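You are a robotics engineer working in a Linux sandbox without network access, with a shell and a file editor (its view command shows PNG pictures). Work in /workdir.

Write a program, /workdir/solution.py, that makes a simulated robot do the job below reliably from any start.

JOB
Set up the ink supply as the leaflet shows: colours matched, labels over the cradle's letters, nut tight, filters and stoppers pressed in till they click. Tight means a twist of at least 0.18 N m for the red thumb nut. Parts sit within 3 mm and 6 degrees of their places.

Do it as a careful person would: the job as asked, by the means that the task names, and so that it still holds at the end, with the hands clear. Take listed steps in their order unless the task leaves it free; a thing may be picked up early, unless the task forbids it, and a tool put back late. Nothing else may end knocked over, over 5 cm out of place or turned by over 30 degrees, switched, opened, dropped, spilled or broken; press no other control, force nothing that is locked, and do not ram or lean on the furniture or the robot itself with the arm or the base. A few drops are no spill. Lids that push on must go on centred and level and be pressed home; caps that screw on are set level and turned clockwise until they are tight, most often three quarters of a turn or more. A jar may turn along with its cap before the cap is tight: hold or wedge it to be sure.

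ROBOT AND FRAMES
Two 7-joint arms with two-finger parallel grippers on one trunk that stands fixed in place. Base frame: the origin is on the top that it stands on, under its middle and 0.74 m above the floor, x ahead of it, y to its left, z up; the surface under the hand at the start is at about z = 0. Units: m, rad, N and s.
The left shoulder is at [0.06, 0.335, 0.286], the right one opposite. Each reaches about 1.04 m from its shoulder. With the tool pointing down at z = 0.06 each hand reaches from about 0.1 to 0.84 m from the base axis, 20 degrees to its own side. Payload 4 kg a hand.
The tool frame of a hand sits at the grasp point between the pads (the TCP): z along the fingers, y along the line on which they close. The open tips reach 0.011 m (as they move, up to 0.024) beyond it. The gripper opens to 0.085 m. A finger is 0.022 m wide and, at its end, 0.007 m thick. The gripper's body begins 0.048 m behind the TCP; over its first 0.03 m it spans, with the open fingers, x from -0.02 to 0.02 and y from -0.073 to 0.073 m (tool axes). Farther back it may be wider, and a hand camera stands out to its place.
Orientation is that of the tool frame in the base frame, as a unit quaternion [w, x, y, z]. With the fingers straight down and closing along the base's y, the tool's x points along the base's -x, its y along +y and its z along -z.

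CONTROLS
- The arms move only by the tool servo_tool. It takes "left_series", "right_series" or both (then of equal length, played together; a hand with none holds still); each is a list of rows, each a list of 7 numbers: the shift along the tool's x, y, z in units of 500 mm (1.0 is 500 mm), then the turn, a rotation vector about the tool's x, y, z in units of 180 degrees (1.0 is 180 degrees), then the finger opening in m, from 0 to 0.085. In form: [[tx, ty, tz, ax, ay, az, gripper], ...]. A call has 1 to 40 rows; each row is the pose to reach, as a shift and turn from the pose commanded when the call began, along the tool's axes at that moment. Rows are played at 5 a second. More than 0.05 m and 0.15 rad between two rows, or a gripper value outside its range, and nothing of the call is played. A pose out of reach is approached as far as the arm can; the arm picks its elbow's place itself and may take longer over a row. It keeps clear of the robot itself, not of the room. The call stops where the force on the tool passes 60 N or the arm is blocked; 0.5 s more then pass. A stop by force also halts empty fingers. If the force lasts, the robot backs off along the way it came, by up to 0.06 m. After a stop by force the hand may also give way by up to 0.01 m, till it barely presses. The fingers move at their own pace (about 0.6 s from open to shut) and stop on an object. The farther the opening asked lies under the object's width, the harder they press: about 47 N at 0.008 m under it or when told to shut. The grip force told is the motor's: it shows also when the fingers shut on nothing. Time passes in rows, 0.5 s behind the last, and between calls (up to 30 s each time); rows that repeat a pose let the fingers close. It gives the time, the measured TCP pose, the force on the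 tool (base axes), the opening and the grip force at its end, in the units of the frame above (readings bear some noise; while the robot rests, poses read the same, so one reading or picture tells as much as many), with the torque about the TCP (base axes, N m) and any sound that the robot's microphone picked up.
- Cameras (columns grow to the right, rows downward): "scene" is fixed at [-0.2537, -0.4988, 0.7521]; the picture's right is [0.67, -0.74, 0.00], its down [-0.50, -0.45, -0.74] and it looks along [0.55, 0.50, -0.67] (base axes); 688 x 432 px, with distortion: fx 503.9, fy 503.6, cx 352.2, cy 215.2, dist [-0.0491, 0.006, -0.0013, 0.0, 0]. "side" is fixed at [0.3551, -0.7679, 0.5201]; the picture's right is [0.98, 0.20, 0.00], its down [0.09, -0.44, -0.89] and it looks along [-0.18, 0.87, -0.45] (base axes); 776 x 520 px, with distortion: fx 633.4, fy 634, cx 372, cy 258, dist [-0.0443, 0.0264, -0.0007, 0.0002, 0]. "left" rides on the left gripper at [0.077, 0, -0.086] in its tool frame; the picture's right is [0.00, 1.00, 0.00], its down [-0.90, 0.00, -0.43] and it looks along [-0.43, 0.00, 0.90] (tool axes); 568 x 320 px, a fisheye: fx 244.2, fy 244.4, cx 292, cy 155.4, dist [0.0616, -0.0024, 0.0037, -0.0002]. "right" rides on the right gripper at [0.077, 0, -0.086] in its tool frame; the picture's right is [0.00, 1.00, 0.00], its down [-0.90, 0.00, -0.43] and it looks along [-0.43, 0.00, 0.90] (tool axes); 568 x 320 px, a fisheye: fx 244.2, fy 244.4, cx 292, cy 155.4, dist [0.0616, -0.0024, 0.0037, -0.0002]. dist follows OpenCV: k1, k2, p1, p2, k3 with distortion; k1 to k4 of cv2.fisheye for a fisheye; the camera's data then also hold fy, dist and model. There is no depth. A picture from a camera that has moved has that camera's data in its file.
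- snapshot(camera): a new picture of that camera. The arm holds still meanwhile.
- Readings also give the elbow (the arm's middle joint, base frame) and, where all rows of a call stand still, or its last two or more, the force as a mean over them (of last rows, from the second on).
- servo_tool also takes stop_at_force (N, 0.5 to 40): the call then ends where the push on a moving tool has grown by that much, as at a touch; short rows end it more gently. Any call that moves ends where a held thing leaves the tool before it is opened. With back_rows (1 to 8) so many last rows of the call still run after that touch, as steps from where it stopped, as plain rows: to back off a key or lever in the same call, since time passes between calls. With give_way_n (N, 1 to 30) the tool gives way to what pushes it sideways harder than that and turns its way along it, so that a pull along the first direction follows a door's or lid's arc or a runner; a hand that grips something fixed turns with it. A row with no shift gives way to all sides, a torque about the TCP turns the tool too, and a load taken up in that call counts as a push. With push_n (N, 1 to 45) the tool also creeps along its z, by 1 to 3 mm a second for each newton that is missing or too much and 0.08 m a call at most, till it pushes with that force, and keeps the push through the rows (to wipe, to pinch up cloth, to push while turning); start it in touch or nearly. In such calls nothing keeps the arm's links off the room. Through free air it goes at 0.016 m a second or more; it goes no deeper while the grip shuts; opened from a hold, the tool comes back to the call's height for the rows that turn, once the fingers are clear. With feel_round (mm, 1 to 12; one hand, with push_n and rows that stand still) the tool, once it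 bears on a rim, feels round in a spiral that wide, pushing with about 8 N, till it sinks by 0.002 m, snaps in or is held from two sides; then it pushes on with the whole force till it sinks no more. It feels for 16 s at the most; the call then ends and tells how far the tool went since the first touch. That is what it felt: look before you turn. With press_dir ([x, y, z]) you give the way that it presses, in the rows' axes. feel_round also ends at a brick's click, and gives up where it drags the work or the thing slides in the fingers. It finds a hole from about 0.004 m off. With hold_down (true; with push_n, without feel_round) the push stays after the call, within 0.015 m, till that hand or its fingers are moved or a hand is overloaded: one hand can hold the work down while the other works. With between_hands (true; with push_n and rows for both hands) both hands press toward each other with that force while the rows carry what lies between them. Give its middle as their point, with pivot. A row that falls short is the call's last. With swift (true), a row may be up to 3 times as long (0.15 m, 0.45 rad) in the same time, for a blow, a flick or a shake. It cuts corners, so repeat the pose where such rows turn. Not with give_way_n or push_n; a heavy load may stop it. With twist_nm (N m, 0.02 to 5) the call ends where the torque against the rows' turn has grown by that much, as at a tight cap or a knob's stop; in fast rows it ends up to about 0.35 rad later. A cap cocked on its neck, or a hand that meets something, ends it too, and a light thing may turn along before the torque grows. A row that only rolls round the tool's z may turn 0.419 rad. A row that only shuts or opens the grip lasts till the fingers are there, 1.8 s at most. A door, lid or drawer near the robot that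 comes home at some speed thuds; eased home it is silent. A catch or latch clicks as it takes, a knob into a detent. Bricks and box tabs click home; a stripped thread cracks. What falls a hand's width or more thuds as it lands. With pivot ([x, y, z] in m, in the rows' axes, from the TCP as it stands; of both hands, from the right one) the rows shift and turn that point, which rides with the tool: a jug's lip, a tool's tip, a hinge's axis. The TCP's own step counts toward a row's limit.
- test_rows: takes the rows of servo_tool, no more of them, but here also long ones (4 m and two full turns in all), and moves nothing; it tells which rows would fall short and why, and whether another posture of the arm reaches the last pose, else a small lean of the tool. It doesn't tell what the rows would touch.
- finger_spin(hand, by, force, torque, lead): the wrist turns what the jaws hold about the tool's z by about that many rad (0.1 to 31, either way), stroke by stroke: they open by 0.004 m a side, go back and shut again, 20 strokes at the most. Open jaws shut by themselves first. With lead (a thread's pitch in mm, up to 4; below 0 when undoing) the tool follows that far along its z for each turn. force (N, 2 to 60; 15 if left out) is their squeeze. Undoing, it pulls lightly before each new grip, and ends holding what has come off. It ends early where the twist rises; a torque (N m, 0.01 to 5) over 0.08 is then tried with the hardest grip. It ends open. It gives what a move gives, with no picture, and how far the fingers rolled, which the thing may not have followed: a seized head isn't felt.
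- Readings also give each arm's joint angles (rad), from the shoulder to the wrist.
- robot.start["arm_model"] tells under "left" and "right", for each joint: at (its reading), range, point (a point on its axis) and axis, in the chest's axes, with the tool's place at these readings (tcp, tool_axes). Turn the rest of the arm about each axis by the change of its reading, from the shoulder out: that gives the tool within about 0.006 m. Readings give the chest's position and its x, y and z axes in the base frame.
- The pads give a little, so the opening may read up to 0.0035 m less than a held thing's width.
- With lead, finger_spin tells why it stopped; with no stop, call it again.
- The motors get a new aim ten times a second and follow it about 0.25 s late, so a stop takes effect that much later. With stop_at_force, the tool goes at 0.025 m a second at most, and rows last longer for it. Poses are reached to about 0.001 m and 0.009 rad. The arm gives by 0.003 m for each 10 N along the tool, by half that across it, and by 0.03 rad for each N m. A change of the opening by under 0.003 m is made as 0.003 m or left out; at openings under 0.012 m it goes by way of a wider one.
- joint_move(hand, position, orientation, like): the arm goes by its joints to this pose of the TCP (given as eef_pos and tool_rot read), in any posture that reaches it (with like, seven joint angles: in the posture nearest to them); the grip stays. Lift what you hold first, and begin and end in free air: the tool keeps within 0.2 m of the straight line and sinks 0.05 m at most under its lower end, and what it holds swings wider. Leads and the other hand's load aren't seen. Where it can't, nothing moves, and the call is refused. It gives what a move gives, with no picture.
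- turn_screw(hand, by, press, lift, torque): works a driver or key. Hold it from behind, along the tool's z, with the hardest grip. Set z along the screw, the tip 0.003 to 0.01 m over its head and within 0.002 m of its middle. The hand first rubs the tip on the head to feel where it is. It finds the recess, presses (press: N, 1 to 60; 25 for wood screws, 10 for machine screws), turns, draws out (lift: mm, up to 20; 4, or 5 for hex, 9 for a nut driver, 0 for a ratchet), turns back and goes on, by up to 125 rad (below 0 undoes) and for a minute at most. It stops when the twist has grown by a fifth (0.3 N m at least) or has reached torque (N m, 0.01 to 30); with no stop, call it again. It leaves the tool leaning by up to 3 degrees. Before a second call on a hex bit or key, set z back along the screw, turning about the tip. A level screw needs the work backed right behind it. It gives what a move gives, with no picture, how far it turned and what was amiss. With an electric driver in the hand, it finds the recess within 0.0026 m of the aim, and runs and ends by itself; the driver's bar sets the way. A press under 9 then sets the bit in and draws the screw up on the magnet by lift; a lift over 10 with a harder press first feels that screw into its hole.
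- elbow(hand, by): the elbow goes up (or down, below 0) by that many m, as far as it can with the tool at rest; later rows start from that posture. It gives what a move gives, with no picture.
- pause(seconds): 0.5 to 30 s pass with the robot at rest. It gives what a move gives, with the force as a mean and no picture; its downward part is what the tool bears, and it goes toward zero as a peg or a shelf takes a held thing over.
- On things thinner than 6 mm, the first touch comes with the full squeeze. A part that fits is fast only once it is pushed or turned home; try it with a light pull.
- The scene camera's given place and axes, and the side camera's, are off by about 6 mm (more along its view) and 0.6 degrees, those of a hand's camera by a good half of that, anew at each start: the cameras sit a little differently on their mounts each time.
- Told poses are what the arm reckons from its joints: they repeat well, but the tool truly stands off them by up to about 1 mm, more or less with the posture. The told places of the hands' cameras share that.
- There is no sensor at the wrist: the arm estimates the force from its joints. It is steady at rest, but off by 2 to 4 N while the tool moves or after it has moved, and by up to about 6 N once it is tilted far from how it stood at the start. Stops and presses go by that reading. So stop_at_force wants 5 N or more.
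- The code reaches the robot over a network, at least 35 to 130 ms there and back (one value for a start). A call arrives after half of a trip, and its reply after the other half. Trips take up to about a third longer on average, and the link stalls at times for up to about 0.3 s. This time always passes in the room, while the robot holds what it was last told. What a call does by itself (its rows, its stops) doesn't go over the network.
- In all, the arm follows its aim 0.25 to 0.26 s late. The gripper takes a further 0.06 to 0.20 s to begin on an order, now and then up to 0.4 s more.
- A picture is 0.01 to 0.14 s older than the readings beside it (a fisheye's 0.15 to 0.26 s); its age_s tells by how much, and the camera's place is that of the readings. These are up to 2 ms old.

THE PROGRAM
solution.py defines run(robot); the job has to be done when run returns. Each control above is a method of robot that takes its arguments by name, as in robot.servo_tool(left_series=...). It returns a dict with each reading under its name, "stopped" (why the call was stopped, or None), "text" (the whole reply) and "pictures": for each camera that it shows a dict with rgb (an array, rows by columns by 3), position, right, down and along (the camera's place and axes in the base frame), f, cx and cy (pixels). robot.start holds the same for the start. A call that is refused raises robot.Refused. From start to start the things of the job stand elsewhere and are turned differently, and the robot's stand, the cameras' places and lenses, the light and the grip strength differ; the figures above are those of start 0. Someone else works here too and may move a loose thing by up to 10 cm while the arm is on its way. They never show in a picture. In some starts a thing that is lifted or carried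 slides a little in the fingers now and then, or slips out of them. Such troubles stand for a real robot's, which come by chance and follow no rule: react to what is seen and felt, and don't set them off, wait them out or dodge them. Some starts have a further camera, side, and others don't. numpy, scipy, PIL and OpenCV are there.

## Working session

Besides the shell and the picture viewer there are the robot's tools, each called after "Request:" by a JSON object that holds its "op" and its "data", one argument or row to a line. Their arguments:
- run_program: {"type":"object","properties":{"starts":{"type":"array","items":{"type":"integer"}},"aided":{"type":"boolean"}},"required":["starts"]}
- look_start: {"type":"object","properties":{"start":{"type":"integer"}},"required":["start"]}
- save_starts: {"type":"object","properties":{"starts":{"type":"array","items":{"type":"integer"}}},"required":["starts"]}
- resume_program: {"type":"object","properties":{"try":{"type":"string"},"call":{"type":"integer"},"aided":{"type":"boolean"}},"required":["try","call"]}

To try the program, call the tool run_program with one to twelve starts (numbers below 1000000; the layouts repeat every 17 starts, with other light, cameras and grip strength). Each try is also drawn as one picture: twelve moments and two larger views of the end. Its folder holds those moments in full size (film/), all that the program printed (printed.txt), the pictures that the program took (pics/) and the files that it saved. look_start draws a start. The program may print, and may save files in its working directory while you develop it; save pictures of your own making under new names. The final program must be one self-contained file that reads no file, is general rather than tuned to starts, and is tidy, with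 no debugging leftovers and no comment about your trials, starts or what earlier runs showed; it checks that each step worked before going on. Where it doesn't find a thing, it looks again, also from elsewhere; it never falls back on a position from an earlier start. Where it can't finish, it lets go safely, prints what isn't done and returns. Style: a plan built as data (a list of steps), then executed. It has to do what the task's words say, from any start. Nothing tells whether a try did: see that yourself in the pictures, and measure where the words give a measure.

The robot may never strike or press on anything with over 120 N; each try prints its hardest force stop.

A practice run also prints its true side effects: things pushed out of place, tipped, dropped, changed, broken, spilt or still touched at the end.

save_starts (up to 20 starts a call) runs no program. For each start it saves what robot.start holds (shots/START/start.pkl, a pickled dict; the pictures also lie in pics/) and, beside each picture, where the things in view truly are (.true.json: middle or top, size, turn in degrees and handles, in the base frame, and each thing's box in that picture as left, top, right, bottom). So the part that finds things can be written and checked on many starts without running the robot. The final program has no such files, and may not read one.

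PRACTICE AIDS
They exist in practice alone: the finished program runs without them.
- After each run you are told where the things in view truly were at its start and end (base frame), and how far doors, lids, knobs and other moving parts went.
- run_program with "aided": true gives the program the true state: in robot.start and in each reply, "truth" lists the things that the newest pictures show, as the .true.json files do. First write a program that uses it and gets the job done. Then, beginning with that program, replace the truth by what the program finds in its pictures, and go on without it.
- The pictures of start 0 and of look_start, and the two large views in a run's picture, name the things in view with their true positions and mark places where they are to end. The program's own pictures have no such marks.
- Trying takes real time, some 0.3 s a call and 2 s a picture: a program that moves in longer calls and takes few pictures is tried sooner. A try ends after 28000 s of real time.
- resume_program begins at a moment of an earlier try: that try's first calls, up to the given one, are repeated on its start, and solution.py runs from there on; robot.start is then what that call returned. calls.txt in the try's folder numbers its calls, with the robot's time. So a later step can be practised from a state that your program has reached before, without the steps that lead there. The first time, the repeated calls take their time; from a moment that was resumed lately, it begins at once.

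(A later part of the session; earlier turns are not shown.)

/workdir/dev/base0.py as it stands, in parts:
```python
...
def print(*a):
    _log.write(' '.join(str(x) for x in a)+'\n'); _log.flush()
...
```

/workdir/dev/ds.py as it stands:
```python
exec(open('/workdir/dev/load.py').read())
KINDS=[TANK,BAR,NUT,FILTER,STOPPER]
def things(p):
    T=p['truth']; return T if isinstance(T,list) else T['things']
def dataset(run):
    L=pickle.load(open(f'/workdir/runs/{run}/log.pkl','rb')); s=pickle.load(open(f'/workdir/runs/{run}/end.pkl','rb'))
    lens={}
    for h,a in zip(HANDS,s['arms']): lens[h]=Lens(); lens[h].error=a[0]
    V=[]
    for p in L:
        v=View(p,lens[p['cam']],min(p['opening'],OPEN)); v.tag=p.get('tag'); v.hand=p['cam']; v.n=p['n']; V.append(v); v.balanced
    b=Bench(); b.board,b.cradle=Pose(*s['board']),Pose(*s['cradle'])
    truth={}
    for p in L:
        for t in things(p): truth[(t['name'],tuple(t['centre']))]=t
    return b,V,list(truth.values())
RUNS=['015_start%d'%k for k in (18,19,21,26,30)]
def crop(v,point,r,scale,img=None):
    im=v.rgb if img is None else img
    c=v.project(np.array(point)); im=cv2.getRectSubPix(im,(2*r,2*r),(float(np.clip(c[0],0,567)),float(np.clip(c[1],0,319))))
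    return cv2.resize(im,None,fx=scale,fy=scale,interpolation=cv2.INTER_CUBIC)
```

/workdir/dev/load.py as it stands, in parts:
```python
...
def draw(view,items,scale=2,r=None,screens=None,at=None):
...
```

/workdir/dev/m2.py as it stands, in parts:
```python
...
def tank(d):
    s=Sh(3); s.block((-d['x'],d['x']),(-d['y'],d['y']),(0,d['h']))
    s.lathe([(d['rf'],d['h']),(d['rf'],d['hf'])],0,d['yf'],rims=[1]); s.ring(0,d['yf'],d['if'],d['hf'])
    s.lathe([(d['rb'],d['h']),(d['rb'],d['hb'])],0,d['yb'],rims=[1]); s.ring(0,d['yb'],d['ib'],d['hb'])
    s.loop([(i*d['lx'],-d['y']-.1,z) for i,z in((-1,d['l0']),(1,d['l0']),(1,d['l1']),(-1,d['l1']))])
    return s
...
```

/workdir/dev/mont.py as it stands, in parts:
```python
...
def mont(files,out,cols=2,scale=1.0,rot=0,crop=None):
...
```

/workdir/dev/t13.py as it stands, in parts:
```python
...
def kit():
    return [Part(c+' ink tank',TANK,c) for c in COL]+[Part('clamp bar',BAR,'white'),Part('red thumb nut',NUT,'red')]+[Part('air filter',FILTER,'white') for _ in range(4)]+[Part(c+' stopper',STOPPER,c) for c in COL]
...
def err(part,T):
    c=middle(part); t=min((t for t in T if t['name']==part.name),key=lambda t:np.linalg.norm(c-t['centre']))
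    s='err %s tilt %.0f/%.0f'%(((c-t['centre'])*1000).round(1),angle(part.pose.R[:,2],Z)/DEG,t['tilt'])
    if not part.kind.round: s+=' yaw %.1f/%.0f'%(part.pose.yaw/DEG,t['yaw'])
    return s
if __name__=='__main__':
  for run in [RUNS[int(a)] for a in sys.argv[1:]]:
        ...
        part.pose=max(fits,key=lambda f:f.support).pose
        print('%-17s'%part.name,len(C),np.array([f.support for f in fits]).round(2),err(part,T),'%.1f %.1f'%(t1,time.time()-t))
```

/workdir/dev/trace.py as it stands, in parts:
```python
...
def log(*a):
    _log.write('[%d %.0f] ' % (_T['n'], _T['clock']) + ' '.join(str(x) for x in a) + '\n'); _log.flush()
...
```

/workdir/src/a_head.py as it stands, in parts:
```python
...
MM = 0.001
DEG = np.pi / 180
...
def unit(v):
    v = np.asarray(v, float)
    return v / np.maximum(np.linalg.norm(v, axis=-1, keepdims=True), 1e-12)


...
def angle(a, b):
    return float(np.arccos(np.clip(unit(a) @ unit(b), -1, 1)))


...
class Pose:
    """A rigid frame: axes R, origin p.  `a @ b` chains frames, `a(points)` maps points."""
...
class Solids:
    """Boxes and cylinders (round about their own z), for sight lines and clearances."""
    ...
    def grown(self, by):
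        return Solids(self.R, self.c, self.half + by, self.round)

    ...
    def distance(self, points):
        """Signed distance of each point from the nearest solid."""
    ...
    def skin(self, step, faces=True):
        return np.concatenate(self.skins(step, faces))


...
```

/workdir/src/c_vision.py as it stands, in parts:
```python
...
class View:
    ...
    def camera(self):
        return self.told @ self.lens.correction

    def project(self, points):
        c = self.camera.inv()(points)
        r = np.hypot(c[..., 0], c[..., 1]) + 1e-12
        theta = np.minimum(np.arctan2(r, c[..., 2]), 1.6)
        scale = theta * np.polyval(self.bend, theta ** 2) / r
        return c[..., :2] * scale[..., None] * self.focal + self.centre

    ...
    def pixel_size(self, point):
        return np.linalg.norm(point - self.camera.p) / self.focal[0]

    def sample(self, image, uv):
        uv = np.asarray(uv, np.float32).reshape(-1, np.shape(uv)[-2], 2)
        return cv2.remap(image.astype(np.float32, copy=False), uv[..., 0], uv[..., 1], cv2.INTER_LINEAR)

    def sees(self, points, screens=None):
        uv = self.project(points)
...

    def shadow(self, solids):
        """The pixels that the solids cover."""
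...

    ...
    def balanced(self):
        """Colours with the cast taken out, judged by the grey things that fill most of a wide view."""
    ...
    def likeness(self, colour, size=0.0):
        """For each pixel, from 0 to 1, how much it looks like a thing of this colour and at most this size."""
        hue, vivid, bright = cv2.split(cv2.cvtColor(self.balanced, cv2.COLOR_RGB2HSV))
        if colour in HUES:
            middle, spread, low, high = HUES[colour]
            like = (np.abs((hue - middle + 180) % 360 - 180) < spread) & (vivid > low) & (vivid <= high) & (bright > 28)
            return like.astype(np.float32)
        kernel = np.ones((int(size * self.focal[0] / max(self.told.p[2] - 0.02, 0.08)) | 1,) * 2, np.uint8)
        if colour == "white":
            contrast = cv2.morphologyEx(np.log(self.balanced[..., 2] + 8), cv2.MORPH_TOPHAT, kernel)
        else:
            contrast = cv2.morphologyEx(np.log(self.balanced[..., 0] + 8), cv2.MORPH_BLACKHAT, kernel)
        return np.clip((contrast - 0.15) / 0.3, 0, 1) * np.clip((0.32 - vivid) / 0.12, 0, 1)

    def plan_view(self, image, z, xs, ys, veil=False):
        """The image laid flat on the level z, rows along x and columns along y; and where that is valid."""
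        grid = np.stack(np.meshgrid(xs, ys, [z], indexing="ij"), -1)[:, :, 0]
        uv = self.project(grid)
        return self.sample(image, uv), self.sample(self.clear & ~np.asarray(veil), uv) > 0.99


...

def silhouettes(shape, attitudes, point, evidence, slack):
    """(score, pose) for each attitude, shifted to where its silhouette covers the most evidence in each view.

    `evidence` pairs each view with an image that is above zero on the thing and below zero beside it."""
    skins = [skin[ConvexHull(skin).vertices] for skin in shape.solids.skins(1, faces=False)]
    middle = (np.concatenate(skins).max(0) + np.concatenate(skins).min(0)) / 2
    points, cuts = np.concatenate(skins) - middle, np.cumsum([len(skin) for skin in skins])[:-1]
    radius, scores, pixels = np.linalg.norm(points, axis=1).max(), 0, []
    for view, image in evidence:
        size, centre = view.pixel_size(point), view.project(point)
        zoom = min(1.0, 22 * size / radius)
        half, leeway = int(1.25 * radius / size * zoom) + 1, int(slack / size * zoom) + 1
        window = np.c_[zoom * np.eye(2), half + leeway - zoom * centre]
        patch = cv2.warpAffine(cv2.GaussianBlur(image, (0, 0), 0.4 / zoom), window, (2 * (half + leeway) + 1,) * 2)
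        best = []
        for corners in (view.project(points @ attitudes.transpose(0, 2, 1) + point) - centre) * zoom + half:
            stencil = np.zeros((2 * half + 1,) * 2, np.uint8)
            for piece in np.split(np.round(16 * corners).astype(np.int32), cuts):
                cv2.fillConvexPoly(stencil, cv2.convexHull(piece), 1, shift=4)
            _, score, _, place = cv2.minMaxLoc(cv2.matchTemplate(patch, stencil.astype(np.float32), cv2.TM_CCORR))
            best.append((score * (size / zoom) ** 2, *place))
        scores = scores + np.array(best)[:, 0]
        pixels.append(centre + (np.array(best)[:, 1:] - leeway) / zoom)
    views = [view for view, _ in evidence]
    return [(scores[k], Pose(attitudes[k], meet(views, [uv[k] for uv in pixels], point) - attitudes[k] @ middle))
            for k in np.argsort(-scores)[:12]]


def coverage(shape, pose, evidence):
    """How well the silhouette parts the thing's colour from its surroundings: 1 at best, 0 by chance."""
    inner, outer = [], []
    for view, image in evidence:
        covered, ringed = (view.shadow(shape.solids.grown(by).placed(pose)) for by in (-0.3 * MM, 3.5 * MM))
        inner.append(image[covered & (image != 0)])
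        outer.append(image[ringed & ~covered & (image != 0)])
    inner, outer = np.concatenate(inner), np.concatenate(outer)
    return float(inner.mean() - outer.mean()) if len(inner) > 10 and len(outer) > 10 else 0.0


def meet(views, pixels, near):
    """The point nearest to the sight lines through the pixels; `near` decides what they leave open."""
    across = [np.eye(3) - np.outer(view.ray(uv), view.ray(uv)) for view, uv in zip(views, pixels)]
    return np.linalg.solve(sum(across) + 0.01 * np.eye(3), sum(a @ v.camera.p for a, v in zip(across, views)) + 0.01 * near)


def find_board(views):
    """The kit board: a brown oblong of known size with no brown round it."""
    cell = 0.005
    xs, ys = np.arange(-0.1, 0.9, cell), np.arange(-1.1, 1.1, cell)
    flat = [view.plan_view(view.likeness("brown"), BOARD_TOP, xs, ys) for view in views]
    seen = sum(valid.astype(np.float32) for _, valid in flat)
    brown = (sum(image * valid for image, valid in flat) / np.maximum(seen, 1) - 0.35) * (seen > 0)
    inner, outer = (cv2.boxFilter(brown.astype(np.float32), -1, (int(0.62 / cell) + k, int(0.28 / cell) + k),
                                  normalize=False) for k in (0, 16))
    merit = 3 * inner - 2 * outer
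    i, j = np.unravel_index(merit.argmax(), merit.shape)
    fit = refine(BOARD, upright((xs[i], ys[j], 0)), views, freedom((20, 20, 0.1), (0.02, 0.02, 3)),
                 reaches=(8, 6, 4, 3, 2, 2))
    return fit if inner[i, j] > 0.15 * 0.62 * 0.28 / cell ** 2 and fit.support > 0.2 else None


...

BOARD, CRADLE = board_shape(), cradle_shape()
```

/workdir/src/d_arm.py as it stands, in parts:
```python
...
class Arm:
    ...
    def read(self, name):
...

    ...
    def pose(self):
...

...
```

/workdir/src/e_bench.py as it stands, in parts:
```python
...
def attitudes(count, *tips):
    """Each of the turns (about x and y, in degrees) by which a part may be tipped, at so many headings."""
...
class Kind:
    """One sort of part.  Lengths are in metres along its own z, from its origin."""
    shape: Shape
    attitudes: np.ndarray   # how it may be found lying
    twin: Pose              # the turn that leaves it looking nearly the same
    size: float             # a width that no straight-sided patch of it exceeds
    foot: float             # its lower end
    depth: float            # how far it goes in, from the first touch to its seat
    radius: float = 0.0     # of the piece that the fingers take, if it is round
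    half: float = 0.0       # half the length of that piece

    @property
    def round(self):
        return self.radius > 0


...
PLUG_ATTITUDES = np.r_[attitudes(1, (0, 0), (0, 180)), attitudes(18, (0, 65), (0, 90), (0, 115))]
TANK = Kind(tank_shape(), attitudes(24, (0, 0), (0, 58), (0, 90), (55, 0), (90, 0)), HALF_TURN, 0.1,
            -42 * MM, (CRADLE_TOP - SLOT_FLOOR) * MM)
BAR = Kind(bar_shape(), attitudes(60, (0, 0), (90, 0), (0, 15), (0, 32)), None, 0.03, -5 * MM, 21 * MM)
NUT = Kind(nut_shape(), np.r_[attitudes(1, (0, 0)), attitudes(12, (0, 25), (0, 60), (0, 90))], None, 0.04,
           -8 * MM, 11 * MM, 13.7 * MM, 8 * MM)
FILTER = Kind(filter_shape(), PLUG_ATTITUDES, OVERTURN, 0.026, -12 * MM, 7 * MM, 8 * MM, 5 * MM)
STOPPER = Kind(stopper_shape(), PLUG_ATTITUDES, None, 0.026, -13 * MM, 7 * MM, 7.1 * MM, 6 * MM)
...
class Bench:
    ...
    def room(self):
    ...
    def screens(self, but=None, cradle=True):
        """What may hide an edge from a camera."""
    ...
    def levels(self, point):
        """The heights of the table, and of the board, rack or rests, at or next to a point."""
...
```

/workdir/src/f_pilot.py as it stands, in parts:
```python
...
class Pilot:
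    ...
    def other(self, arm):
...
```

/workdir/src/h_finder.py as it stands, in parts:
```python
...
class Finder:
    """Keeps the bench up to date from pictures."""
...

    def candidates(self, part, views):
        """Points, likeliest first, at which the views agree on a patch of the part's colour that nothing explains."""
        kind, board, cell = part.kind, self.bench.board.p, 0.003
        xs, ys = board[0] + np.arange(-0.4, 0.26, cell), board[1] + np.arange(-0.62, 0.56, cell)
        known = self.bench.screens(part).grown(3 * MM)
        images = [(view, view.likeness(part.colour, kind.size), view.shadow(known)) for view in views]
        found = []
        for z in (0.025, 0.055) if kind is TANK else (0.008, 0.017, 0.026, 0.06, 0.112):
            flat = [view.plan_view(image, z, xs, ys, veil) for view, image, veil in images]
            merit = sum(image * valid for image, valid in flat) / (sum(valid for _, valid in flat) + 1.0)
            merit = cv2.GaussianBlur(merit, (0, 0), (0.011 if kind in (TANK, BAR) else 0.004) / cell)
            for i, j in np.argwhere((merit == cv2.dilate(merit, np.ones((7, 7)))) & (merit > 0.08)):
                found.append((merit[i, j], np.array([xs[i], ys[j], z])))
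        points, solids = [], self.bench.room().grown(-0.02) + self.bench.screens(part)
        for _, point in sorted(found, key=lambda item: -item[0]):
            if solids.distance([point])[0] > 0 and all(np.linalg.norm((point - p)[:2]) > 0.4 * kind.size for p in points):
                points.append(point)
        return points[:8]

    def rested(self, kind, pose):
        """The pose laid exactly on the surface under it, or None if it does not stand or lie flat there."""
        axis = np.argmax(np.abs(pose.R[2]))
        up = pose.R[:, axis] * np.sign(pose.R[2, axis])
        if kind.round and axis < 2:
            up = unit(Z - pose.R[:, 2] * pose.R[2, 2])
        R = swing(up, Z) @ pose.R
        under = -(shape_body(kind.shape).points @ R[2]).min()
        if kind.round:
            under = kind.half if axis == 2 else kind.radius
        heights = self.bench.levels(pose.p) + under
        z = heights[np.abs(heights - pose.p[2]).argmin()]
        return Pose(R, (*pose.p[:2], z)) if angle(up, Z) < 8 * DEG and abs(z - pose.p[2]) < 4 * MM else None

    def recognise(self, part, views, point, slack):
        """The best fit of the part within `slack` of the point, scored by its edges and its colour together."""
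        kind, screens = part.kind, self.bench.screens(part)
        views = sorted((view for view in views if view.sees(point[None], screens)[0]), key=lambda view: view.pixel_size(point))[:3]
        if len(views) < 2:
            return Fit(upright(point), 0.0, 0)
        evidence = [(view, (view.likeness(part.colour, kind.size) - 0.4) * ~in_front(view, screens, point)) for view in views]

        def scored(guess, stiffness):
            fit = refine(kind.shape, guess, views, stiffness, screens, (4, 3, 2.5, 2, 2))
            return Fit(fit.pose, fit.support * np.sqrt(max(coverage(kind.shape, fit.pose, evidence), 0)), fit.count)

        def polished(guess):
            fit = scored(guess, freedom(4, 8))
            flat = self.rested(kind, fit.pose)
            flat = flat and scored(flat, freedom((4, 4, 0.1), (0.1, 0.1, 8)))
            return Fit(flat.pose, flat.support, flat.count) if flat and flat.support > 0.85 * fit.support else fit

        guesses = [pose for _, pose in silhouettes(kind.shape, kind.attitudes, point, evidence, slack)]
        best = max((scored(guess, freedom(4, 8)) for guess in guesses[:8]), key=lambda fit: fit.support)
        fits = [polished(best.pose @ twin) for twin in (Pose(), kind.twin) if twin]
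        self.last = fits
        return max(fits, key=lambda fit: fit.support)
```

View /workdir/tmp/a.png

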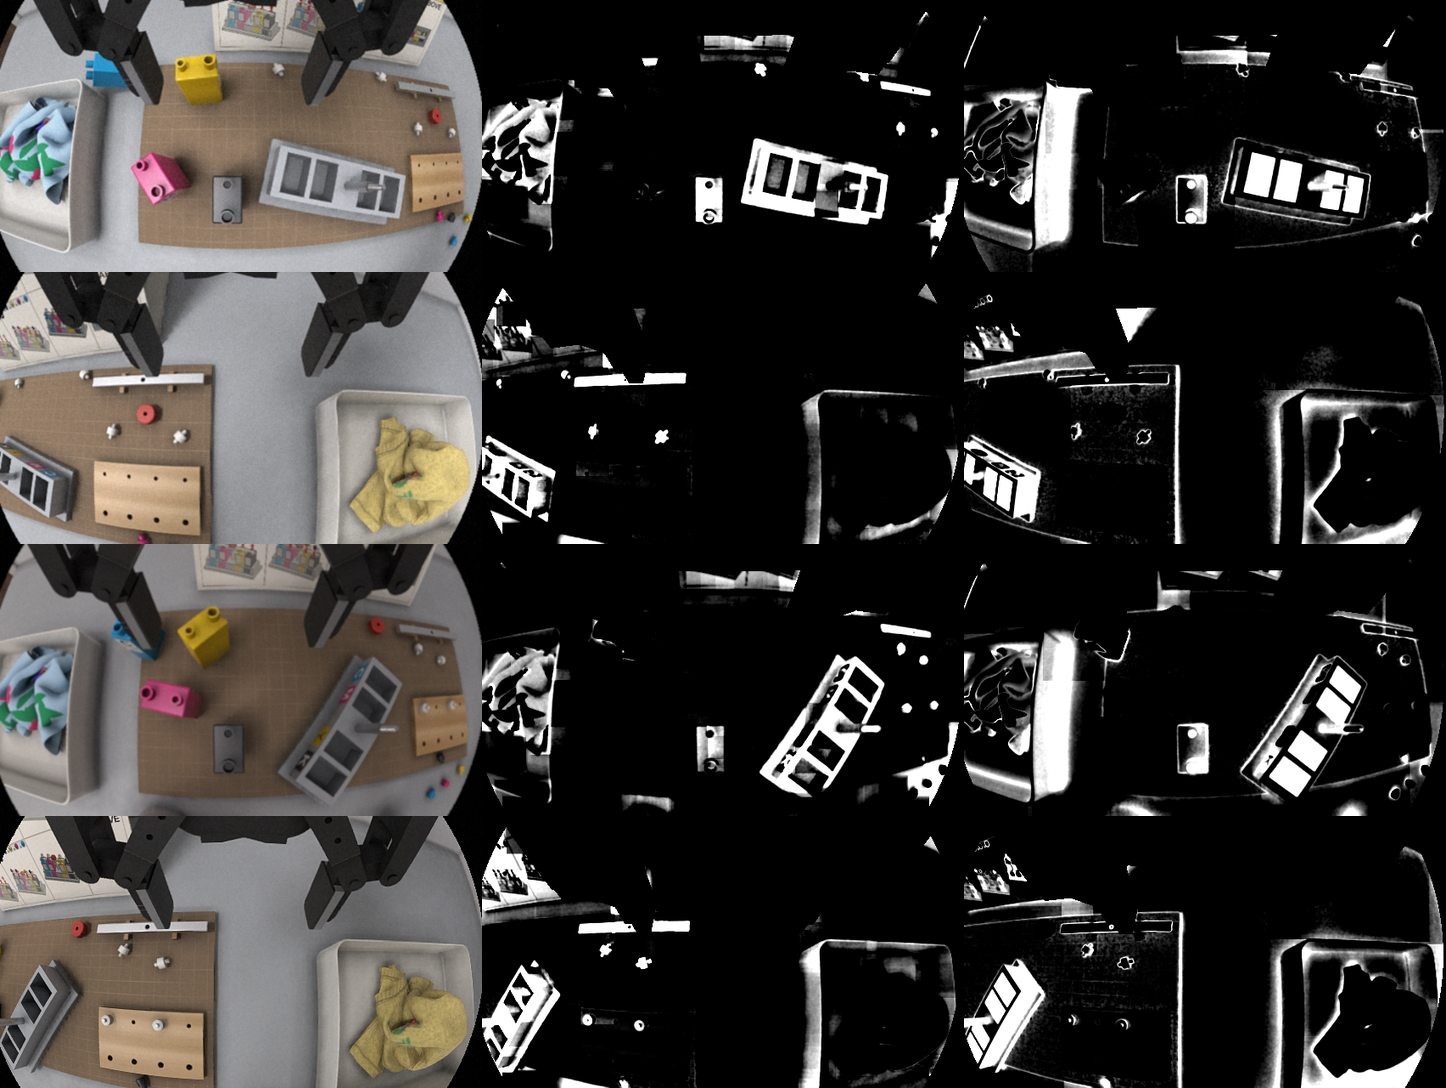

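```bash
cd /workdir && python3 - <<'E'
p='src/c_vision.py'; s=open(p).read()
a=s.index('def silhouettes('); b=s.index('def coverage(')
s=s[:a]+'''def silhouettes(shape, attitudes, point, slack, evidence):
    """Poses near the point, best first, at which the shape's silhouette covers the most evidence.

    `evidence` pairs each view with an image that is above zero on the thing and below zero beside it."""
    skins = [skin[ConvexHull(skin).vertices] for skin in shape.solids.skins(1, faces=False)]
    points, cuts = np.concatenate(skins), np.cumsum([len(skin) for skin in skins])[:-1]
    radius = np.linalg.norm(points, axis=1).max()
    step, turned = min(radius / 10, 0.003), points @ attitudes.transpose(0, 2, 1)
    across, upward = np.arange(-slack, slack, step), np.arange(max(point[2] - radius - 0.006, -0.001), point[2], step)
    shifts = np.stack(np.meshgrid(across, across, upward), -1).reshape(-1, 3)
    origins = np.c_[np.tile(point[:2], (len(turned), 1)), -turned[..., 2].min(1)]
    scores = np.zeros((len(turned), len(shifts)), np.float32)
    for view, image in evidence:
        size, centre = view.pixel_size(point), view.project(point)
        zoom = min(1.0, 22 * size / radius)
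        half, leeway = int(1.3 * radius / size * zoom) + 1, int((1.5 * slack + 0.5 * radius) / size * zoom) + 1
        window = np.c_[zoom * np.eye(2), half + leeway - zoom * centre]
        patch = cv2.warpAffine(cv2.GaussianBlur(image, (0, 0), 0.4 / zoom), window, (2 * (half + leeway) + 1,) * 2)
        moved = view.project(shifts + point - shifts.mean(0)) - centre
        for score, corners, origin in zip(scores, turned, origins + shifts.mean(0)):
            middle, stencil = view.project(origin), np.zeros((2 * half + 1,) * 2, np.uint8)
            outline = np.round(16 * ((view.project(corners + origin) - middle) * zoom + half)).astype(np.int32)
            for piece in np.split(outline, cuts):
                cv2.fillConvexPoly(stencil, cv2.convexHull(piece), 1, shift=4)
            match = cv2.matchTemplate(patch, stencil.astype(np.float32), cv2.TM_CCORR) * (size / zoom) ** 2
            score += view.sample(match, ((moved + middle - centre) * zoom + leeway).reshape(len(across), -1, 2)).ravel()
    return [Pose(attitudes[k], origins[k] + shifts[scores[k].argmax()]) for k in np.argsort(-scores.max(1))]


'''+s[b:]
a=s.index('def meet('); b=s.index('def find_board(')
s=s[:a]+s[b:]
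open(p,'w').write(s)
p='src/h_finder.py'; s=open(p).read()
a=s.index('    def candidates('); b=s.index('    def rested(')
s=s[:a]+'''    def candidates(self, part, views, wide=False):
        """Points, likeliest first, at which the views agree on a patch of the part's colour that nothing explains."""
        kind, board, cell = part.kind, self.bench.board.p, 0.003
        xs, ys = board[0] + np.arange(-0.45, 0.3, cell), board[1] + np.arange(-0.7, 0.6, cell)
        known = self.bench.screens(part)
        veil = known.grown(3 * MM) + (Solids() if wide else self.bench.room().grown(-0.01))
        images = [(view, view.likeness(part.colour, kind.size), view.shadow(veil)) for view in views]
        astray = np.hypot(np.maximum(np.abs(xs - board[0]) - 0.14, 0)[:, None], np.maximum(np.abs(ys - board[1]) - 0.31, 0))
        spread, found = (0.011 if kind in (TANK, BAR) else 0.004) / cell, []
        for z in (0.025, 0.055, 0.085) if kind is TANK else (0.008, 0.017, 0.026, 0.06, 0.112):
            flat = [view.plan_view(image, z, xs, ys, hidden) for view, image, hidden in images]
            share = sum(image * valid for image, valid in flat) / (sum(valid for _, valid in flat) + 1.0)
            merit = cv2.GaussianBlur(share ** 2, (0, 0), spread) - 0.7 * cv2.GaussianBlur(share ** 2, (0, 0), 3 * spread)
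            for i, j in np.argwhere((merit == cv2.dilate(merit, np.ones((7, 7)))) & (merit > 0.015)):
                point = np.array([xs[i], ys[j], z])
                gap = known.distance([point])[0]
                if gap > 0 and (z < 0.058 or gap < 0.4 * kind.size + 0.01):
                    found.append((merit[i, j] / (1 + astray[i, j] / 0.05), point))
        points = []
        for _, point in sorted(found, key=lambda item: -item[0]):
            if all(np.linalg.norm(point - other) > kind.slack + 0.01 for other in points):
                points.append(point)
        return points

'''+s[b:]
s=s.replace("pixel_size(point))[:3]","pixel_size(point))[:5]")
s=s.replace('''        guesses = [pose for _, pose in silhouettes(kind.shape, kind.attitudes, point, evidence, slack)]
''','''        guesses = silhouettes(kind.shape, kind.attitudes, point, kind.slack, evidence)
''').replace("def recognise(self, part, views, point, slack):","def recognise(self, part, views, point):").replace("within `slack` of the point","near the point")
open(p,'w').write(s)
p='src/e_bench.py'; s=open(p).read()
s=s.replace("    foot: float  ","    slack: float            # how far from its middle it may be spotted\n    foot: float  ")
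s=s.replace("HALF_TURN, 0.1,\n","HALF_TURN, 0.1, 0.03,\n").replace("None, 0.03, -5","None, 0.03, 0.085, -5").replace("None, 0.04,\n","None, 0.04, 0.012,\n").replace("0.026, -1","0.026, 0.01, -1")
open(p,'w').write(s)
E
sed -i 's/fd.recognise(part,S,c,[^)]*)/fd.recognise(part,S,c)/' dev/t13.py
python3 dev/t13.py 0 2 & python3 dev/t13.py 1 3 4 > tmp/o2; wait; cat tmp/o2
```

```text
== 015_start18 14
cyan ink tank     3 [0.25 0.35 0.  ] err [ 1.6 -0.9  2.3] tilt 55/54 yaw -170.6/-170 0.5 3.9
magenta ink tank  3 [0.27 0.01 0.  ] err [1.7 0.9 5.2] tilt 2/0 yaw -54.2/-54 0.4 4.1
yellow ink tank   3 [0.32 0.14 0.02] err [0.  3.9 1. ] tilt 0/0 yaw 4.4/5 0.4 4.4
black ink tank    38 [0.27 0.06 0.14] err [-0.5  5.5 -4. ] tilt 2/0 yaw 89.0/-90 0.5 4.2
clamp bar         18 [0.56 0.06 0.52] err [ 1.6 -1.2  1.9] tilt 13/0 yaw 89.9/-90 0.6 4.1
red thumb nut     1 [0.48] err [ 1.2 -1.2  1. ] tilt 0/0 0.4 0.9
air filter        61 [0.51 0.42 0.28] err [-0.1 -1.1  1.1] tilt 90/91 0.4 2.3
air filter        60 [0.42 0.28 0.34] err [ 1.4 -1.1  1.1] tilt 90/91 0.4 2.2
air filter        58 [0.28 0.34 0.07] err [2.4 0.3 0.2] tilt 102/91 0.4 2.5
air filter        56 [0.28 0.07 0.04] err [ 5.9  1.  -1.4] tilt 129/91 0.5 2.8
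cyan stopper      2 [0.45 0.25] err [ 0.8 -0.6  0.2] tilt 90/91 0.6 1.9
magenta stopper   1 [0.41] err [ 1.5 -0.2  1. ] tilt 90/91 0.6 1.3
yellow stopper    3 [0.4  0.41 0.23] err [ 1.8 -3.   2.4] tilt 66/91 0.6 2.6
black stopper     63 [0.38 0.28 0.13] err [ 1.6 -0.5  1. ] tilt 90/91 0.6 2.6
== 015_start21 14
cyan ink tank     4 [0.35 0.12 0.  ] err [-0.6  1.5 -0.1] tilt 0/0 yaw 76.1/-104 0.4 4.3
magenta ink tank  2 [0.41 0.  ] err [ 0.6  3.2 -0.4] tilt 0/0 yaw 167.6/168 0.4 2.9
yellow ink tank   2 [0.44 0.03] err [ 0.2  1.5 -0. ] tilt 0/0 yaw 39.7/40 0.4 2.9
black ink tank    40 [0.07 0.16 0.03] err [ 0.3  0.8 17.5] tilt 4/0 yaw 90.7/-90 0.4 4.3
clamp bar         13 [0.05 0.57 0.11] err [2.4 2.4 2.5] tilt 22/0 yaw -90.0/-90 0.6 4.8
red thumb nut     1 [0.38] err [0.6 0.5 3.2] tilt 22/0 0.5 1.0
air filter        72 [0.41 0.47 0.38] err [ 1.9 -1.5 -1.3] tilt 75/91 0.5 2.6
air filter        71 [0.41 0.38 0.34] err [ 2.1 -1.  -0.6] tilt 90/91 0.5 2.6
air filter        70 [0.38 0.34 0.13] err [ 0.5  0.5 -0.7] tilt 0/0 0.4 2.6
air filter        68 [0.34 0.13 0.34] err [-0.4 -1.1 -1.9] tilt 12/0 0.5 2.5
cyan stopper      2 [0.51 0.51] err [ 0.3 -0.7  0. ] tilt 90/91 0.5 1.6
magenta stopper   2 [0.57 0.55] err [ 0.3 -0.8  0. ] tilt 90/91 0.5 1.6
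yellow stopper    2 [0.4  0.36] err [-2.6 -4.4 -3.7] tilt 51/91 0.5 1.5
black stopper     55 [0.45 0.16 0.14] err [ 0.9 -1.2 -0.4] tilt 90/91 0.5 2.3
== 015_start19 15
cyan ink tank     2 [0.37 0.02] err [-0.   1.7  7.8] tilt 51/49 yaw -91.2/89 0.6 2.9
magenta ink tank  6 [0.23 0.14 0.26] err [0.6 2.  5.4] tilt 3/0 yaw -168.3/12 0.5 4.3
yellow ink tank   4 [0.42 0.   0.01] err [ 0.8 -0.7  0.2] tilt 0/0 yaw -113.0/-113 0.5 4.5
black ink tank    44 [0.09 0.07 0.12] err [-73.5 178.  -15. ] tilt 89/0 yaw -84.5/40 0.5 4.4
clamp bar         15 [0.48 0.04 0.  ] err [ 1.7 -1.   1. ] tilt 14/0 yaw 89.7/-90 0.6 4.1
red thumb nut     1 [0.47] err [2.3 2.7 0.4] tilt 12/0 0.5 1.0
air filter        78 [0.53 0.57 0.44] err [ 0.6 -0.6  0. ] tilt 90/91 0.5 2.5
air filter        77 [0.53 0.44 0.46] err [ 0.6  0.3 -0.2] tilt 90/91 0.5 2.6
air filter        76 [0.44 0.46 0.07] err [ 1.1 -1.1 -0.1] tilt 90/91 0.5 3.0
air filter        74 [0.44 0.07 0.15] err [ 0.9 -0.9 -0. ] tilt 90/91 0.6 2.8
cyan stopper      6 [0.66 0.31 0.56] err [-0.4 -0.2  0.1] tilt 90/91 0.6 2.3
magenta stopper   2 [0.53 0.53] err [ 0.7 -0.7  0.1] tilt 90/91 0.6 1.9
yellow stopper    2 [0.55 0.33] err [-0.  -0.2  0.1] tilt 90/91 0.6 1.9
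black stopper     48 [0.47 0.14 0.17] err [0.9 0.4 0. ] tilt 90/91 0.6 2.7
== 015_start26 15
cyan ink tank     5 [0.15 0.12 0.2 ] err [ 1.2 -0.9 41.3] tilt 1/0 yaw 141.0/-5 0.4 3.9
magenta ink tank  4 [0.2  0.13 0.03] err [ 0.9  5.5 40.1] tilt 5/0 yaw -114.6/-115 0.4 3.9
yellow ink tank   3 [0.41 0.19 0.  ] err [0.4 1.6 0. ] tilt 0/0 yaw 9.2/9 0.3 4.1
black ink tank    50 [0.16 0.1  0.21] err [ 64.5 177.1 -22. ] tilt 88/0 yaw 87.8/-128 0.4 4.2
clamp bar         12 [0.08 0.47 0.55] err [ 0.8 -6.   0.9] tilt 14/0 yaw -89.6/-90 0.6 4.8
red thumb nut     4 [0.56 0.13 0.16] err [ 0.2 -0.8  0.3] tilt 11/0 0.5 2.0
air filter        64 [0.66 0.55 0.59] err [-0.4  0.1 -0.1] tilt 90/91 0.6 2.5
air filter        63 [0.55 0.59 0.53] err [-0.2  0.5  0.9] tilt 112/116 0.5 2.5
air filter        61 [0.55 0.53 0.07] err [-0.3 -0.1 -0.1] tilt 90/91 0.5 2.5
air filter        60 [0.53 0.07 0.09] err [-0.5  0.6  0.2] tilt 180/0 0.5 2.5
cyan stopper      4 [0.54 0.16 0.17] err [0.  0.3 0. ] tilt 90/91 0.5 2.1
magenta stopper   9 [0.66 0.07 0.67] err [-0.9  0.6  0.1] tilt 90/91 0.5 2.3
yellow stopper    2 [0.62 0.24] err [-0.   0.3  0.1] tilt 90/91 0.5 1.7
black stopper     58 [0.18 0.58 0.19] err [-0.5  0.8 -0.6] tilt 98/91 0.6 2.1
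== 015_start30 15
cyan ink tank     4 [0.49 0.28 0.  ] err [-1.4  1.4  0.6] tilt 0/0 yaw 2.4/3 0.3 3.2
magenta ink tank  2 [0.21 0.03] err [-0.6  3.4 21.1] tilt 2/0 yaw 82.9/75 0.3 2.4
yellow ink tank   3 [0.57 0.02 0.09] err [-1.1  2.7  0.6] tilt 0/0 yaw 1.3/2 0.3 3.8
black ink tank    57 [0.11 0.11 0.04] err [-4.5  5.1 45.8] tilt 0/0 yaw 15.9/33 0.4 4.3
clamp bar         15 [0.1  0.69 0.06] err [0.4 2.4 0.3] tilt 13/0 yaw -89.7/-90 0.5 4.0
red thumb nut     4 [0.44 0.   0.  ] err [-0.9  2.3  0.5] tilt 0/0 0.4 1.3
air filter        64 [0.42 0.51 0.4 ] err [-1.1  2.4  0.5] tilt 90/91 0.5 2.5
air filter        63 [0.42 0.4  0.49] err [-1.3  2.1  0.4] tilt 90/91 0.5 2.7
air filter        61 [0.42 0.4  0.42] err [-0.9  2.4  0.6] tilt 90/91 0.5 2.6
air filter        59 [0.4  0.18 0.12] err [-0.8  2.6  0.4] tilt 90/91 0.5 2.4
cyan stopper      2 [0.52 0.41] err [-1.2  2.7  0.2] tilt 90/91 0.5 1.6
magenta stopper   4 [0.41 0.2  0.11] err [-1.5  1.8  0.6] tilt 90/91 0.5 2.4
yellow stopper    1 [0.44] err [-1.6  1.7  0.6] tilt 90/91 0.6 1.3
black stopper     51 [0.51 0.52 0.17] err [-1.4  1.9  0.3] tilt 90/91 0.6 2.7
```

```bash
cd /workdir && cat > dev/t14.py <<'E'
exec(open('/workdir/dev/t13.py').read().split("if __name__")[0])
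ims=[]
for k in (1,2,3,4):
    b,V,T=dataset(RUNS[k]); S=[v for v in V if v.tag in('sweep','lens')]
    c=np.array([t for t in T if t['name']=='black ink tank'][0]['centre'])
    S=sorted((v for v in S if v.sees(c[None])[0]),key=lambda v:v.pixel_size(c))[:5]
    g=lambda x:np.repeat((np.clip(x,0,1)*255).astype(np.uint8)[...,None],3,2)
    for v in S: ims+=[crop(v,c,64,1),crop(v,c,64,1,g(v.likeness('black',0.1)*v.clear))]
mont(ims,'tmp/a.png',10,1.1)
E
python3 dev/t14.py
```

```text
(no output)
```

View /workdir/tmp/a.png

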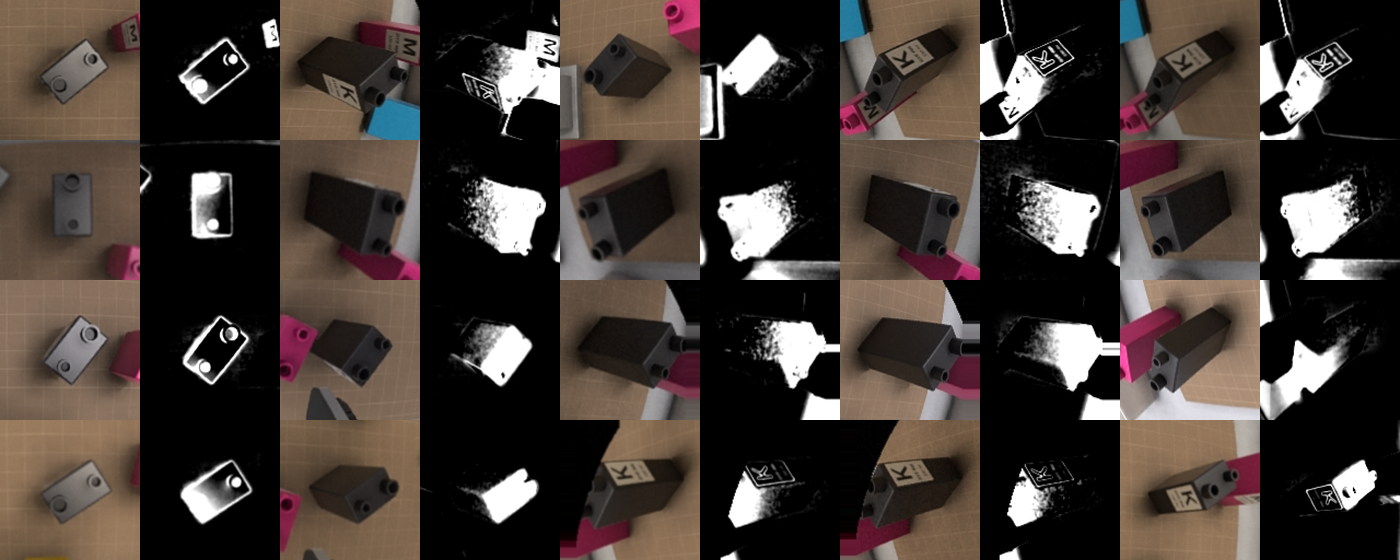

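```bash
cd /workdir && python3 - <<'E'
p='src/c_vision.py'; s=open(p).read()
a=s.index('        if colour == "white":\n            contrast'); b=s.index('    def plan_view(')
s=s[:a]+'''        lighter = cv2.morphologyEx(np.log(self.balanced[..., 2] + 8), cv2.MORPH_TOPHAT, kernel)
        white = np.clip((lighter - 0.15) / 0.3, 0, 1) * np.clip((0.32 - vivid) / 0.12, 0, 1)
        if colour == "white":
            return white
        darker = cv2.morphologyEx(np.log(bright + 8), cv2.MORPH_BLACKHAT, kernel)
        return np.maximum(np.clip((darker - 0.2 - 0.7 * vivid) / 0.3, 0, 1) * (vivid < 0.5), 0.3 * white)  # black shines

'''+s[b:]
s=s.replace("def silhouettes(shape, attitudes, point, slack, evidence):","def silhouettes(shape, attitudes, point, slack, floors, evidence):")
s=s.replace('''    """Poses near the point, best first, at which the shape's silhouette covers the most evidence.
''','''    """Poses near the point and on one of the floors, best first, whose silhouettes cover the most evidence.
''')
s=s.replace('''    across, upward = np.arange(-slack, slack, step), np.arange(max(point[2] - radius - 0.006, -0.001), point[2], step)
    shifts = np.stack(np.meshgrid(across, across, upward), -1).reshape(-1, 3)
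''','''    across = np.arange(-slack, slack, step)
    shifts = np.stack(np.meshgrid(across, across, floors), -1).reshape(-1, 3)
''')
s=s.replace('''BOARD, CRADLE = board''','''def label_votes(tank, views, screens):
    """Above zero where the pictures show the label on the side where this pose has it, or none on the other."""
    votes = 0.0
    for view, side in itertools.product(views, (-1, 1)):
        label, plain = (tank(np.array([(x, 24.1 * side, z) for x in (-9.5, 9.5) for z in zs]) * MM)
                        for zs in ((0, 8, 16, 24, 32), (-9, -12, -15)))
        facing = side * unit(view.camera.p - label[2]) @ tank.R[:, 1]
        seen = [view.sample(view.balanced.min(2), view.project(p))[0][view.sees(p, screens)] for p in (label, plain)]
        if facing > 0.1 and min(map(len, seen)) >= 3:
            paler = np.log((np.median(seen[0]) + 8) / (np.median(seen[1]) + 8))
            votes -= side * min(3 * facing, 1) * np.clip((paler - 0.4) / 0.3, -1, 1)
    return votes


BOARD, CRADLE = board''')
open(p,'w').write(s)
p='src/h_finder.py'; s=open(p).read()
s=s.replace("angle(up, Z) < 8 * DEG and abs(z - pose.p[2]) < 4 * MM","angle(up, Z) < 28 * DEG and abs(z - pose.p[2]) < 6 * MM")
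s=s.replace('''        guesses = silhouettes(kind.shape, kind.attitudes, point, kind.slack, evidence)
''','''        floors = np.r_[self.bench.levels(point), 0.012] if point[2] < 0.058 else point[2] - np.linspace(0.003, 0.5 * kind.size + 0.005, 8)
        guesses = silhouettes(kind.shape, kind.attitudes, point, kind.slack, floors, evidence)
''')
s=s.replace('''        self.last = fits
        return max(fits, key=lambda fit: fit.support)
''','''        self.last = fits
        return max(fits, key=lambda fit: fit.support + (0.1 * label_votes(fit.pose, views, screens) if kind is TANK else 0))
''')
open(p,'w').write(s)
E
sed -i "s/print('%-17s'/if part.kind in (TANK,BAR,NUT) or 'black' in part.name: print('%-17s'/" dev/t13.py
python3 dev/t13.py 0 2 & python3 dev/t13.py 1 3 4 > tmp/o2; wait; cat tmp/o2
```

```text
== 015_start18 14
cyan ink tank     3 [0.35 0.35 0.02] err [ 1.6 -0.9  2.4] tilt 55/54 yaw -170.7/-170 0.5 4.6
magenta ink tank  3 [0.34 0.01 0.06] err [2.1 1.2 1.1] tilt 0/0 yaw -54.1/-54 0.5 5.2
yellow ink tank   3 [0.32 0.12 0.03] err [0.2 4.2 0.9] tilt 0/0 yaw 4.6/5 0.4 5.2
black ink tank    65 [0.31 0.1  0.1 ] err [1.8 1.6 0.9] tilt 0/0 yaw -90.1/-90 0.5 5.4
clamp bar         18 [0.56 0.04 0.4 ] err [ 1.6 -1.2  1.9] tilt 13/0 yaw 89.9/-90 0.7 4.0
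red thumb nut     1 [0.49] err [ 1.2 -1.2  1.1] tilt 0/0 0.5 1.1
black stopper     59 [0.39 0.39 0.13] err [ 1.  -0.8  1.1] tilt 90/91 0.6 2.2
== 015_start21 14
cyan ink tank     4 [0.36 0.12 0.  ] err [-0.3  1.2 -0. ] tilt 0/0 yaw -103.7/-104 0.4 4.7
magenta ink tank  2 [0.41 0.  ] err [ 0.5  2.6 -0.4] tilt 0/0 yaw 167.6/168 0.4 3.5
yellow ink tank   3 [0.45 0.06 0.08] err [ 0.2  1.5 -0. ] tilt 0/0 yaw 39.7/40 0.4 5.2
black ink tank    69 [0.31 0.1  0.08] err [ 0.8  2.1 -0.4] tilt 0/0 yaw -91.3/-90 0.4 5.7
clamp bar         14 [0.12 0.57 0.1 ] err [2.4 2.4 2.5] tilt 22/0 yaw -90.0/-90 0.6 4.1
red thumb nut     1 [0.45] err [ 1.2  0.6 -0.4] tilt 0/0 0.5 1.1
black stopper     49 [0.47 0.47 0.32] err [ 0.9 -1.2 -0.4] tilt 90/91 0.5 2.3
== 015_start19 15
cyan ink tank     2 [0.52 0.03] err [ 0.5 -0.2  1.8] tilt 49/49 yaw 85.7/89 0.6 3.5
magenta ink tank  6 [0.33 0.13 0.35] err [0.8 0.  0.3] tilt 0/0 yaw 11.4/12 0.6 5.5
yellow ink tank   4 [0.42 0.01 0.04] err [ 0.8 -0.7  0.2] tilt 0/0 yaw -113.0/-113 0.6 5.6
black ink tank    78 [0.32 0.12 0.11] err [0.8 0.7 0.2] tilt 0/0 yaw 38.9/40 0.6 5.8
clamp bar         16 [0.38 0.03 0.  ] err [  0.7 -10.8   4.4] tilt 14/0 yaw -90.6/-90 0.8 4.1
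red thumb nut     1 [0.4] err [ 0.9  2.2 -0. ] tilt 0/0 0.6 1.1
black stopper     52 [0.44 0.31 0.23] err [0.9 0.4 0. ] tilt 90/91 0.7 2.8
== 015_start26 15
cyan ink tank     5 [0.18 0.12 0.32] err [-0.5  0.9 -0. ] tilt 0/0 yaw -6.0/-5 0.4 4.7
magenta ink tank  4 [0.37 0.12 0.05] err [0.4 0.9 0. ] tilt 0/0 yaw -115.0/-115 0.4 5.0
yellow ink tank   3 [0.4  0.12 0.  ] err [0.3 1.3 0.1] tilt 0/0 yaw 7.2/9 0.4 5.3
black ink tank    77 [0.4  0.11 0.09] err [-0.   1.1  0.2] tilt 0/0 yaw -128.2/-128 0.5 5.8
clamp bar         13 [0.1  0.45 0.65] err [1.  0.1 0.3] tilt 14/0 yaw -89.9/-90 0.6 4.2
red thumb nut     1 [0.56] err [ 0.2 -0.8  0.2] tilt 11/0 0.6 1.2
black stopper     50 [0.2  0.55 0.38] err [-0.2  0.9  0.1] tilt 90/91 0.6 2.2
== 015_start30 15
cyan ink tank     4 [0.49 0.28 0.  ] err [-1.4  1.4  0.6] tilt 0/0 yaw 2.4/3 0.4 4.8
magenta ink tank  2 [0.3  0.07] err [-0.6  2.9  0.4] tilt 0/0 yaw 76.7/75 0.4 3.4
yellow ink tank   3 [0.57 0.02 0.07] err [-1.1  2.7  0.6] tilt 0/0 yaw 1.3/2 0.4 5.3
black ink tank    69 [0.37 0.11 0.07] err [-0.1  0.   0.7] tilt 0/0 yaw 32.1/33 0.4 5.5
clamp bar         16 [0.14 0.69 0.07] err [0.4 2.5 0.3] tilt 13/0 yaw 90.3/-90 0.5 3.8
red thumb nut     1 [0.44] err [-0.9  2.4  0.5] tilt 0/0 0.5 1.1
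black stopper     47 [0.53 0.52 0.21] err [-1.4  1.9  0.3] tilt 90/91 0.6 2.4
```

```bash
cd /workdir && cat > dev/t15.py <<'E'
exec(open('/workdir/dev/t13.py').read().split("if __name__")[0])
rng=np.random.default_rng(0); ims=[]; want=sys.argv[1].split(',')
for run in [RUNS[int(a)] for a in sys.argv[2:]]:
    b,V,T=dataset(run); fd=Finder(None,b); print('==',run)
    for tag in dict.fromkeys(v.tag for v in V if isinstance(v.tag,tuple)):
        if not any(w in tag[0] for w in want): continue
        part=[p for p in kit() if p.name==tag[0]][0]; W=[v for v in V if v.tag==tag]
        f=fd.recognise(part,W,np.array(tag[1])+rng.normal(0,.002,3)*[1,1,.3]); part.pose=f.pose
        print('%-17s'%part.name,np.array([g.support for g in fd.last]).round(2),err(part,T),W[0].hand,'%.2f'%(W[0].pixel_size(f.pose.p)*1000),
            [round(float(label_votes(g.pose,W,None)),1) for g in fd.last] if part.kind is TANK else '')
        r={TANK:75,BAR:125}.get(part.kind,25)
        for v in W: ims.append(draw(v,[(part.kind.shape,part.pose)],150/2/r*1,r))
mont(ims,'tmp/a.png',10)
E
python3 dev/t15.py bar,nut,filter 0 1 2 3 4
```

```text
== 015_start18
air filter        [0.56 0.51] err [ 1.1 -1.   1.1] tilt 90/91 right 0.61 
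air filter        [0.65 0.6 ] err [ 1.3 -1.   1. ] tilt 90/91 right 0.61 
air filter        [0.51 0.5 ] err [ 0.9 -0.1  1. ] tilt 90/91 right 0.61 
clamp bar         [0.58] err [ 1.4 -0.4  0.9] tilt 0/0 yaw 89.8/-90 right 0.82 
red thumb nut     [0.44] err [ 1.8 -0.3  1.1] tilt 0/0 right 0.61 
air filter        [0.5  0.48] err [ 1.2 -0.3  1.1] tilt 90/91 right 0.61 
== 015_start19
red thumb nut     [0.49] err [1.  1.5 0.1] tilt 0/0 left 0.79 
air filter        [0.57 0.55] err [1.2 1.2 0.2] tilt 90/91 left 0.80 
air filter        [0.49 0.46] err [ 1.3  1.6 -0. ] tilt 90/91 left 0.79 
clamp bar         [0.69] err [ 0.9 -0.6 -0.2] tilt 0/0 yaw -90.2/-90 right 0.82 
air filter        [0.52 0.5 ] err [ 1.  -0.4  0.1] tilt 90/91 right 0.61 
air filter        [0.6  0.57] err [ 1.2 -0.7  0. ] tilt 90/91 right 0.62 
== 015_start21
red thumb nut     [0.4] err [ 0.8  0.6 -0.2] tilt 0/0 right 0.63 
air filter        [0.51 0.49] err [ 0.7  1.1 -0.7] tilt 0/0 left 0.60 
air filter        [0.66 0.51] err [0.2 1.  0.7] tilt 91/91 left 0.59 
clamp bar         [0.66] err [ 1.   1.  -0.3] tilt 0/0 yaw 90.2/-90 left 0.80 
air filter        [0.57 0.56] err [ 0.9  1.1 -0. ] tilt 90/91 left 0.59 
air filter        [0.5  0.48] err [ 0.5  0.4 -0.8] tilt 0/0 left 0.59 
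== 015_start26
air filter        [0.74 0.7 ] err [-1.  -0.3  1.3] tilt 116/116 left 0.79 
red thumb nut     [0.48] err [ 0.1  0.9 -0. ] tilt 0/0 right 0.62 
air filter        [0.68 0.62] err [-1.  -0.1 -0.7] tilt 0/0 left 0.63 
clamp bar         [0.75] err [ 0.2  0.2 -0.2] tilt 0/0 yaw -90.2/-90 right 0.82 
air filter        [0.65 0.57] err [ 0.3  0.  -0. ] tilt 90/91 right 0.62 
air filter        [0.61 0.54] err [-0.3  0.7  0.1] tilt 90/91 right 0.62 
== 015_start30
air filter        [0.6  0.55] err [ 1.7 -0.4  1.5] tilt 92/91 left 0.60 
air filter        [0.56 0.52] err [ 1.6 -0.2  0.6] tilt 90/91 left 0.61 
red thumb nut     [0.39] err [ 0.5 -1.4  0.5] tilt 0/0 left 0.61 
air filter        [0.53 0.51] err [ 0.9 -1.9  0.5] tilt 90/91 left 0.61 
clamp bar         [0.09] err [74.8 17.9 23.9] tilt 16/0 yaw -80.3/-90 right 0.89 
air filter        [0.66 0.73] err [-1.3 -1.3  1.3] tilt 87/91 left 0.61 
```

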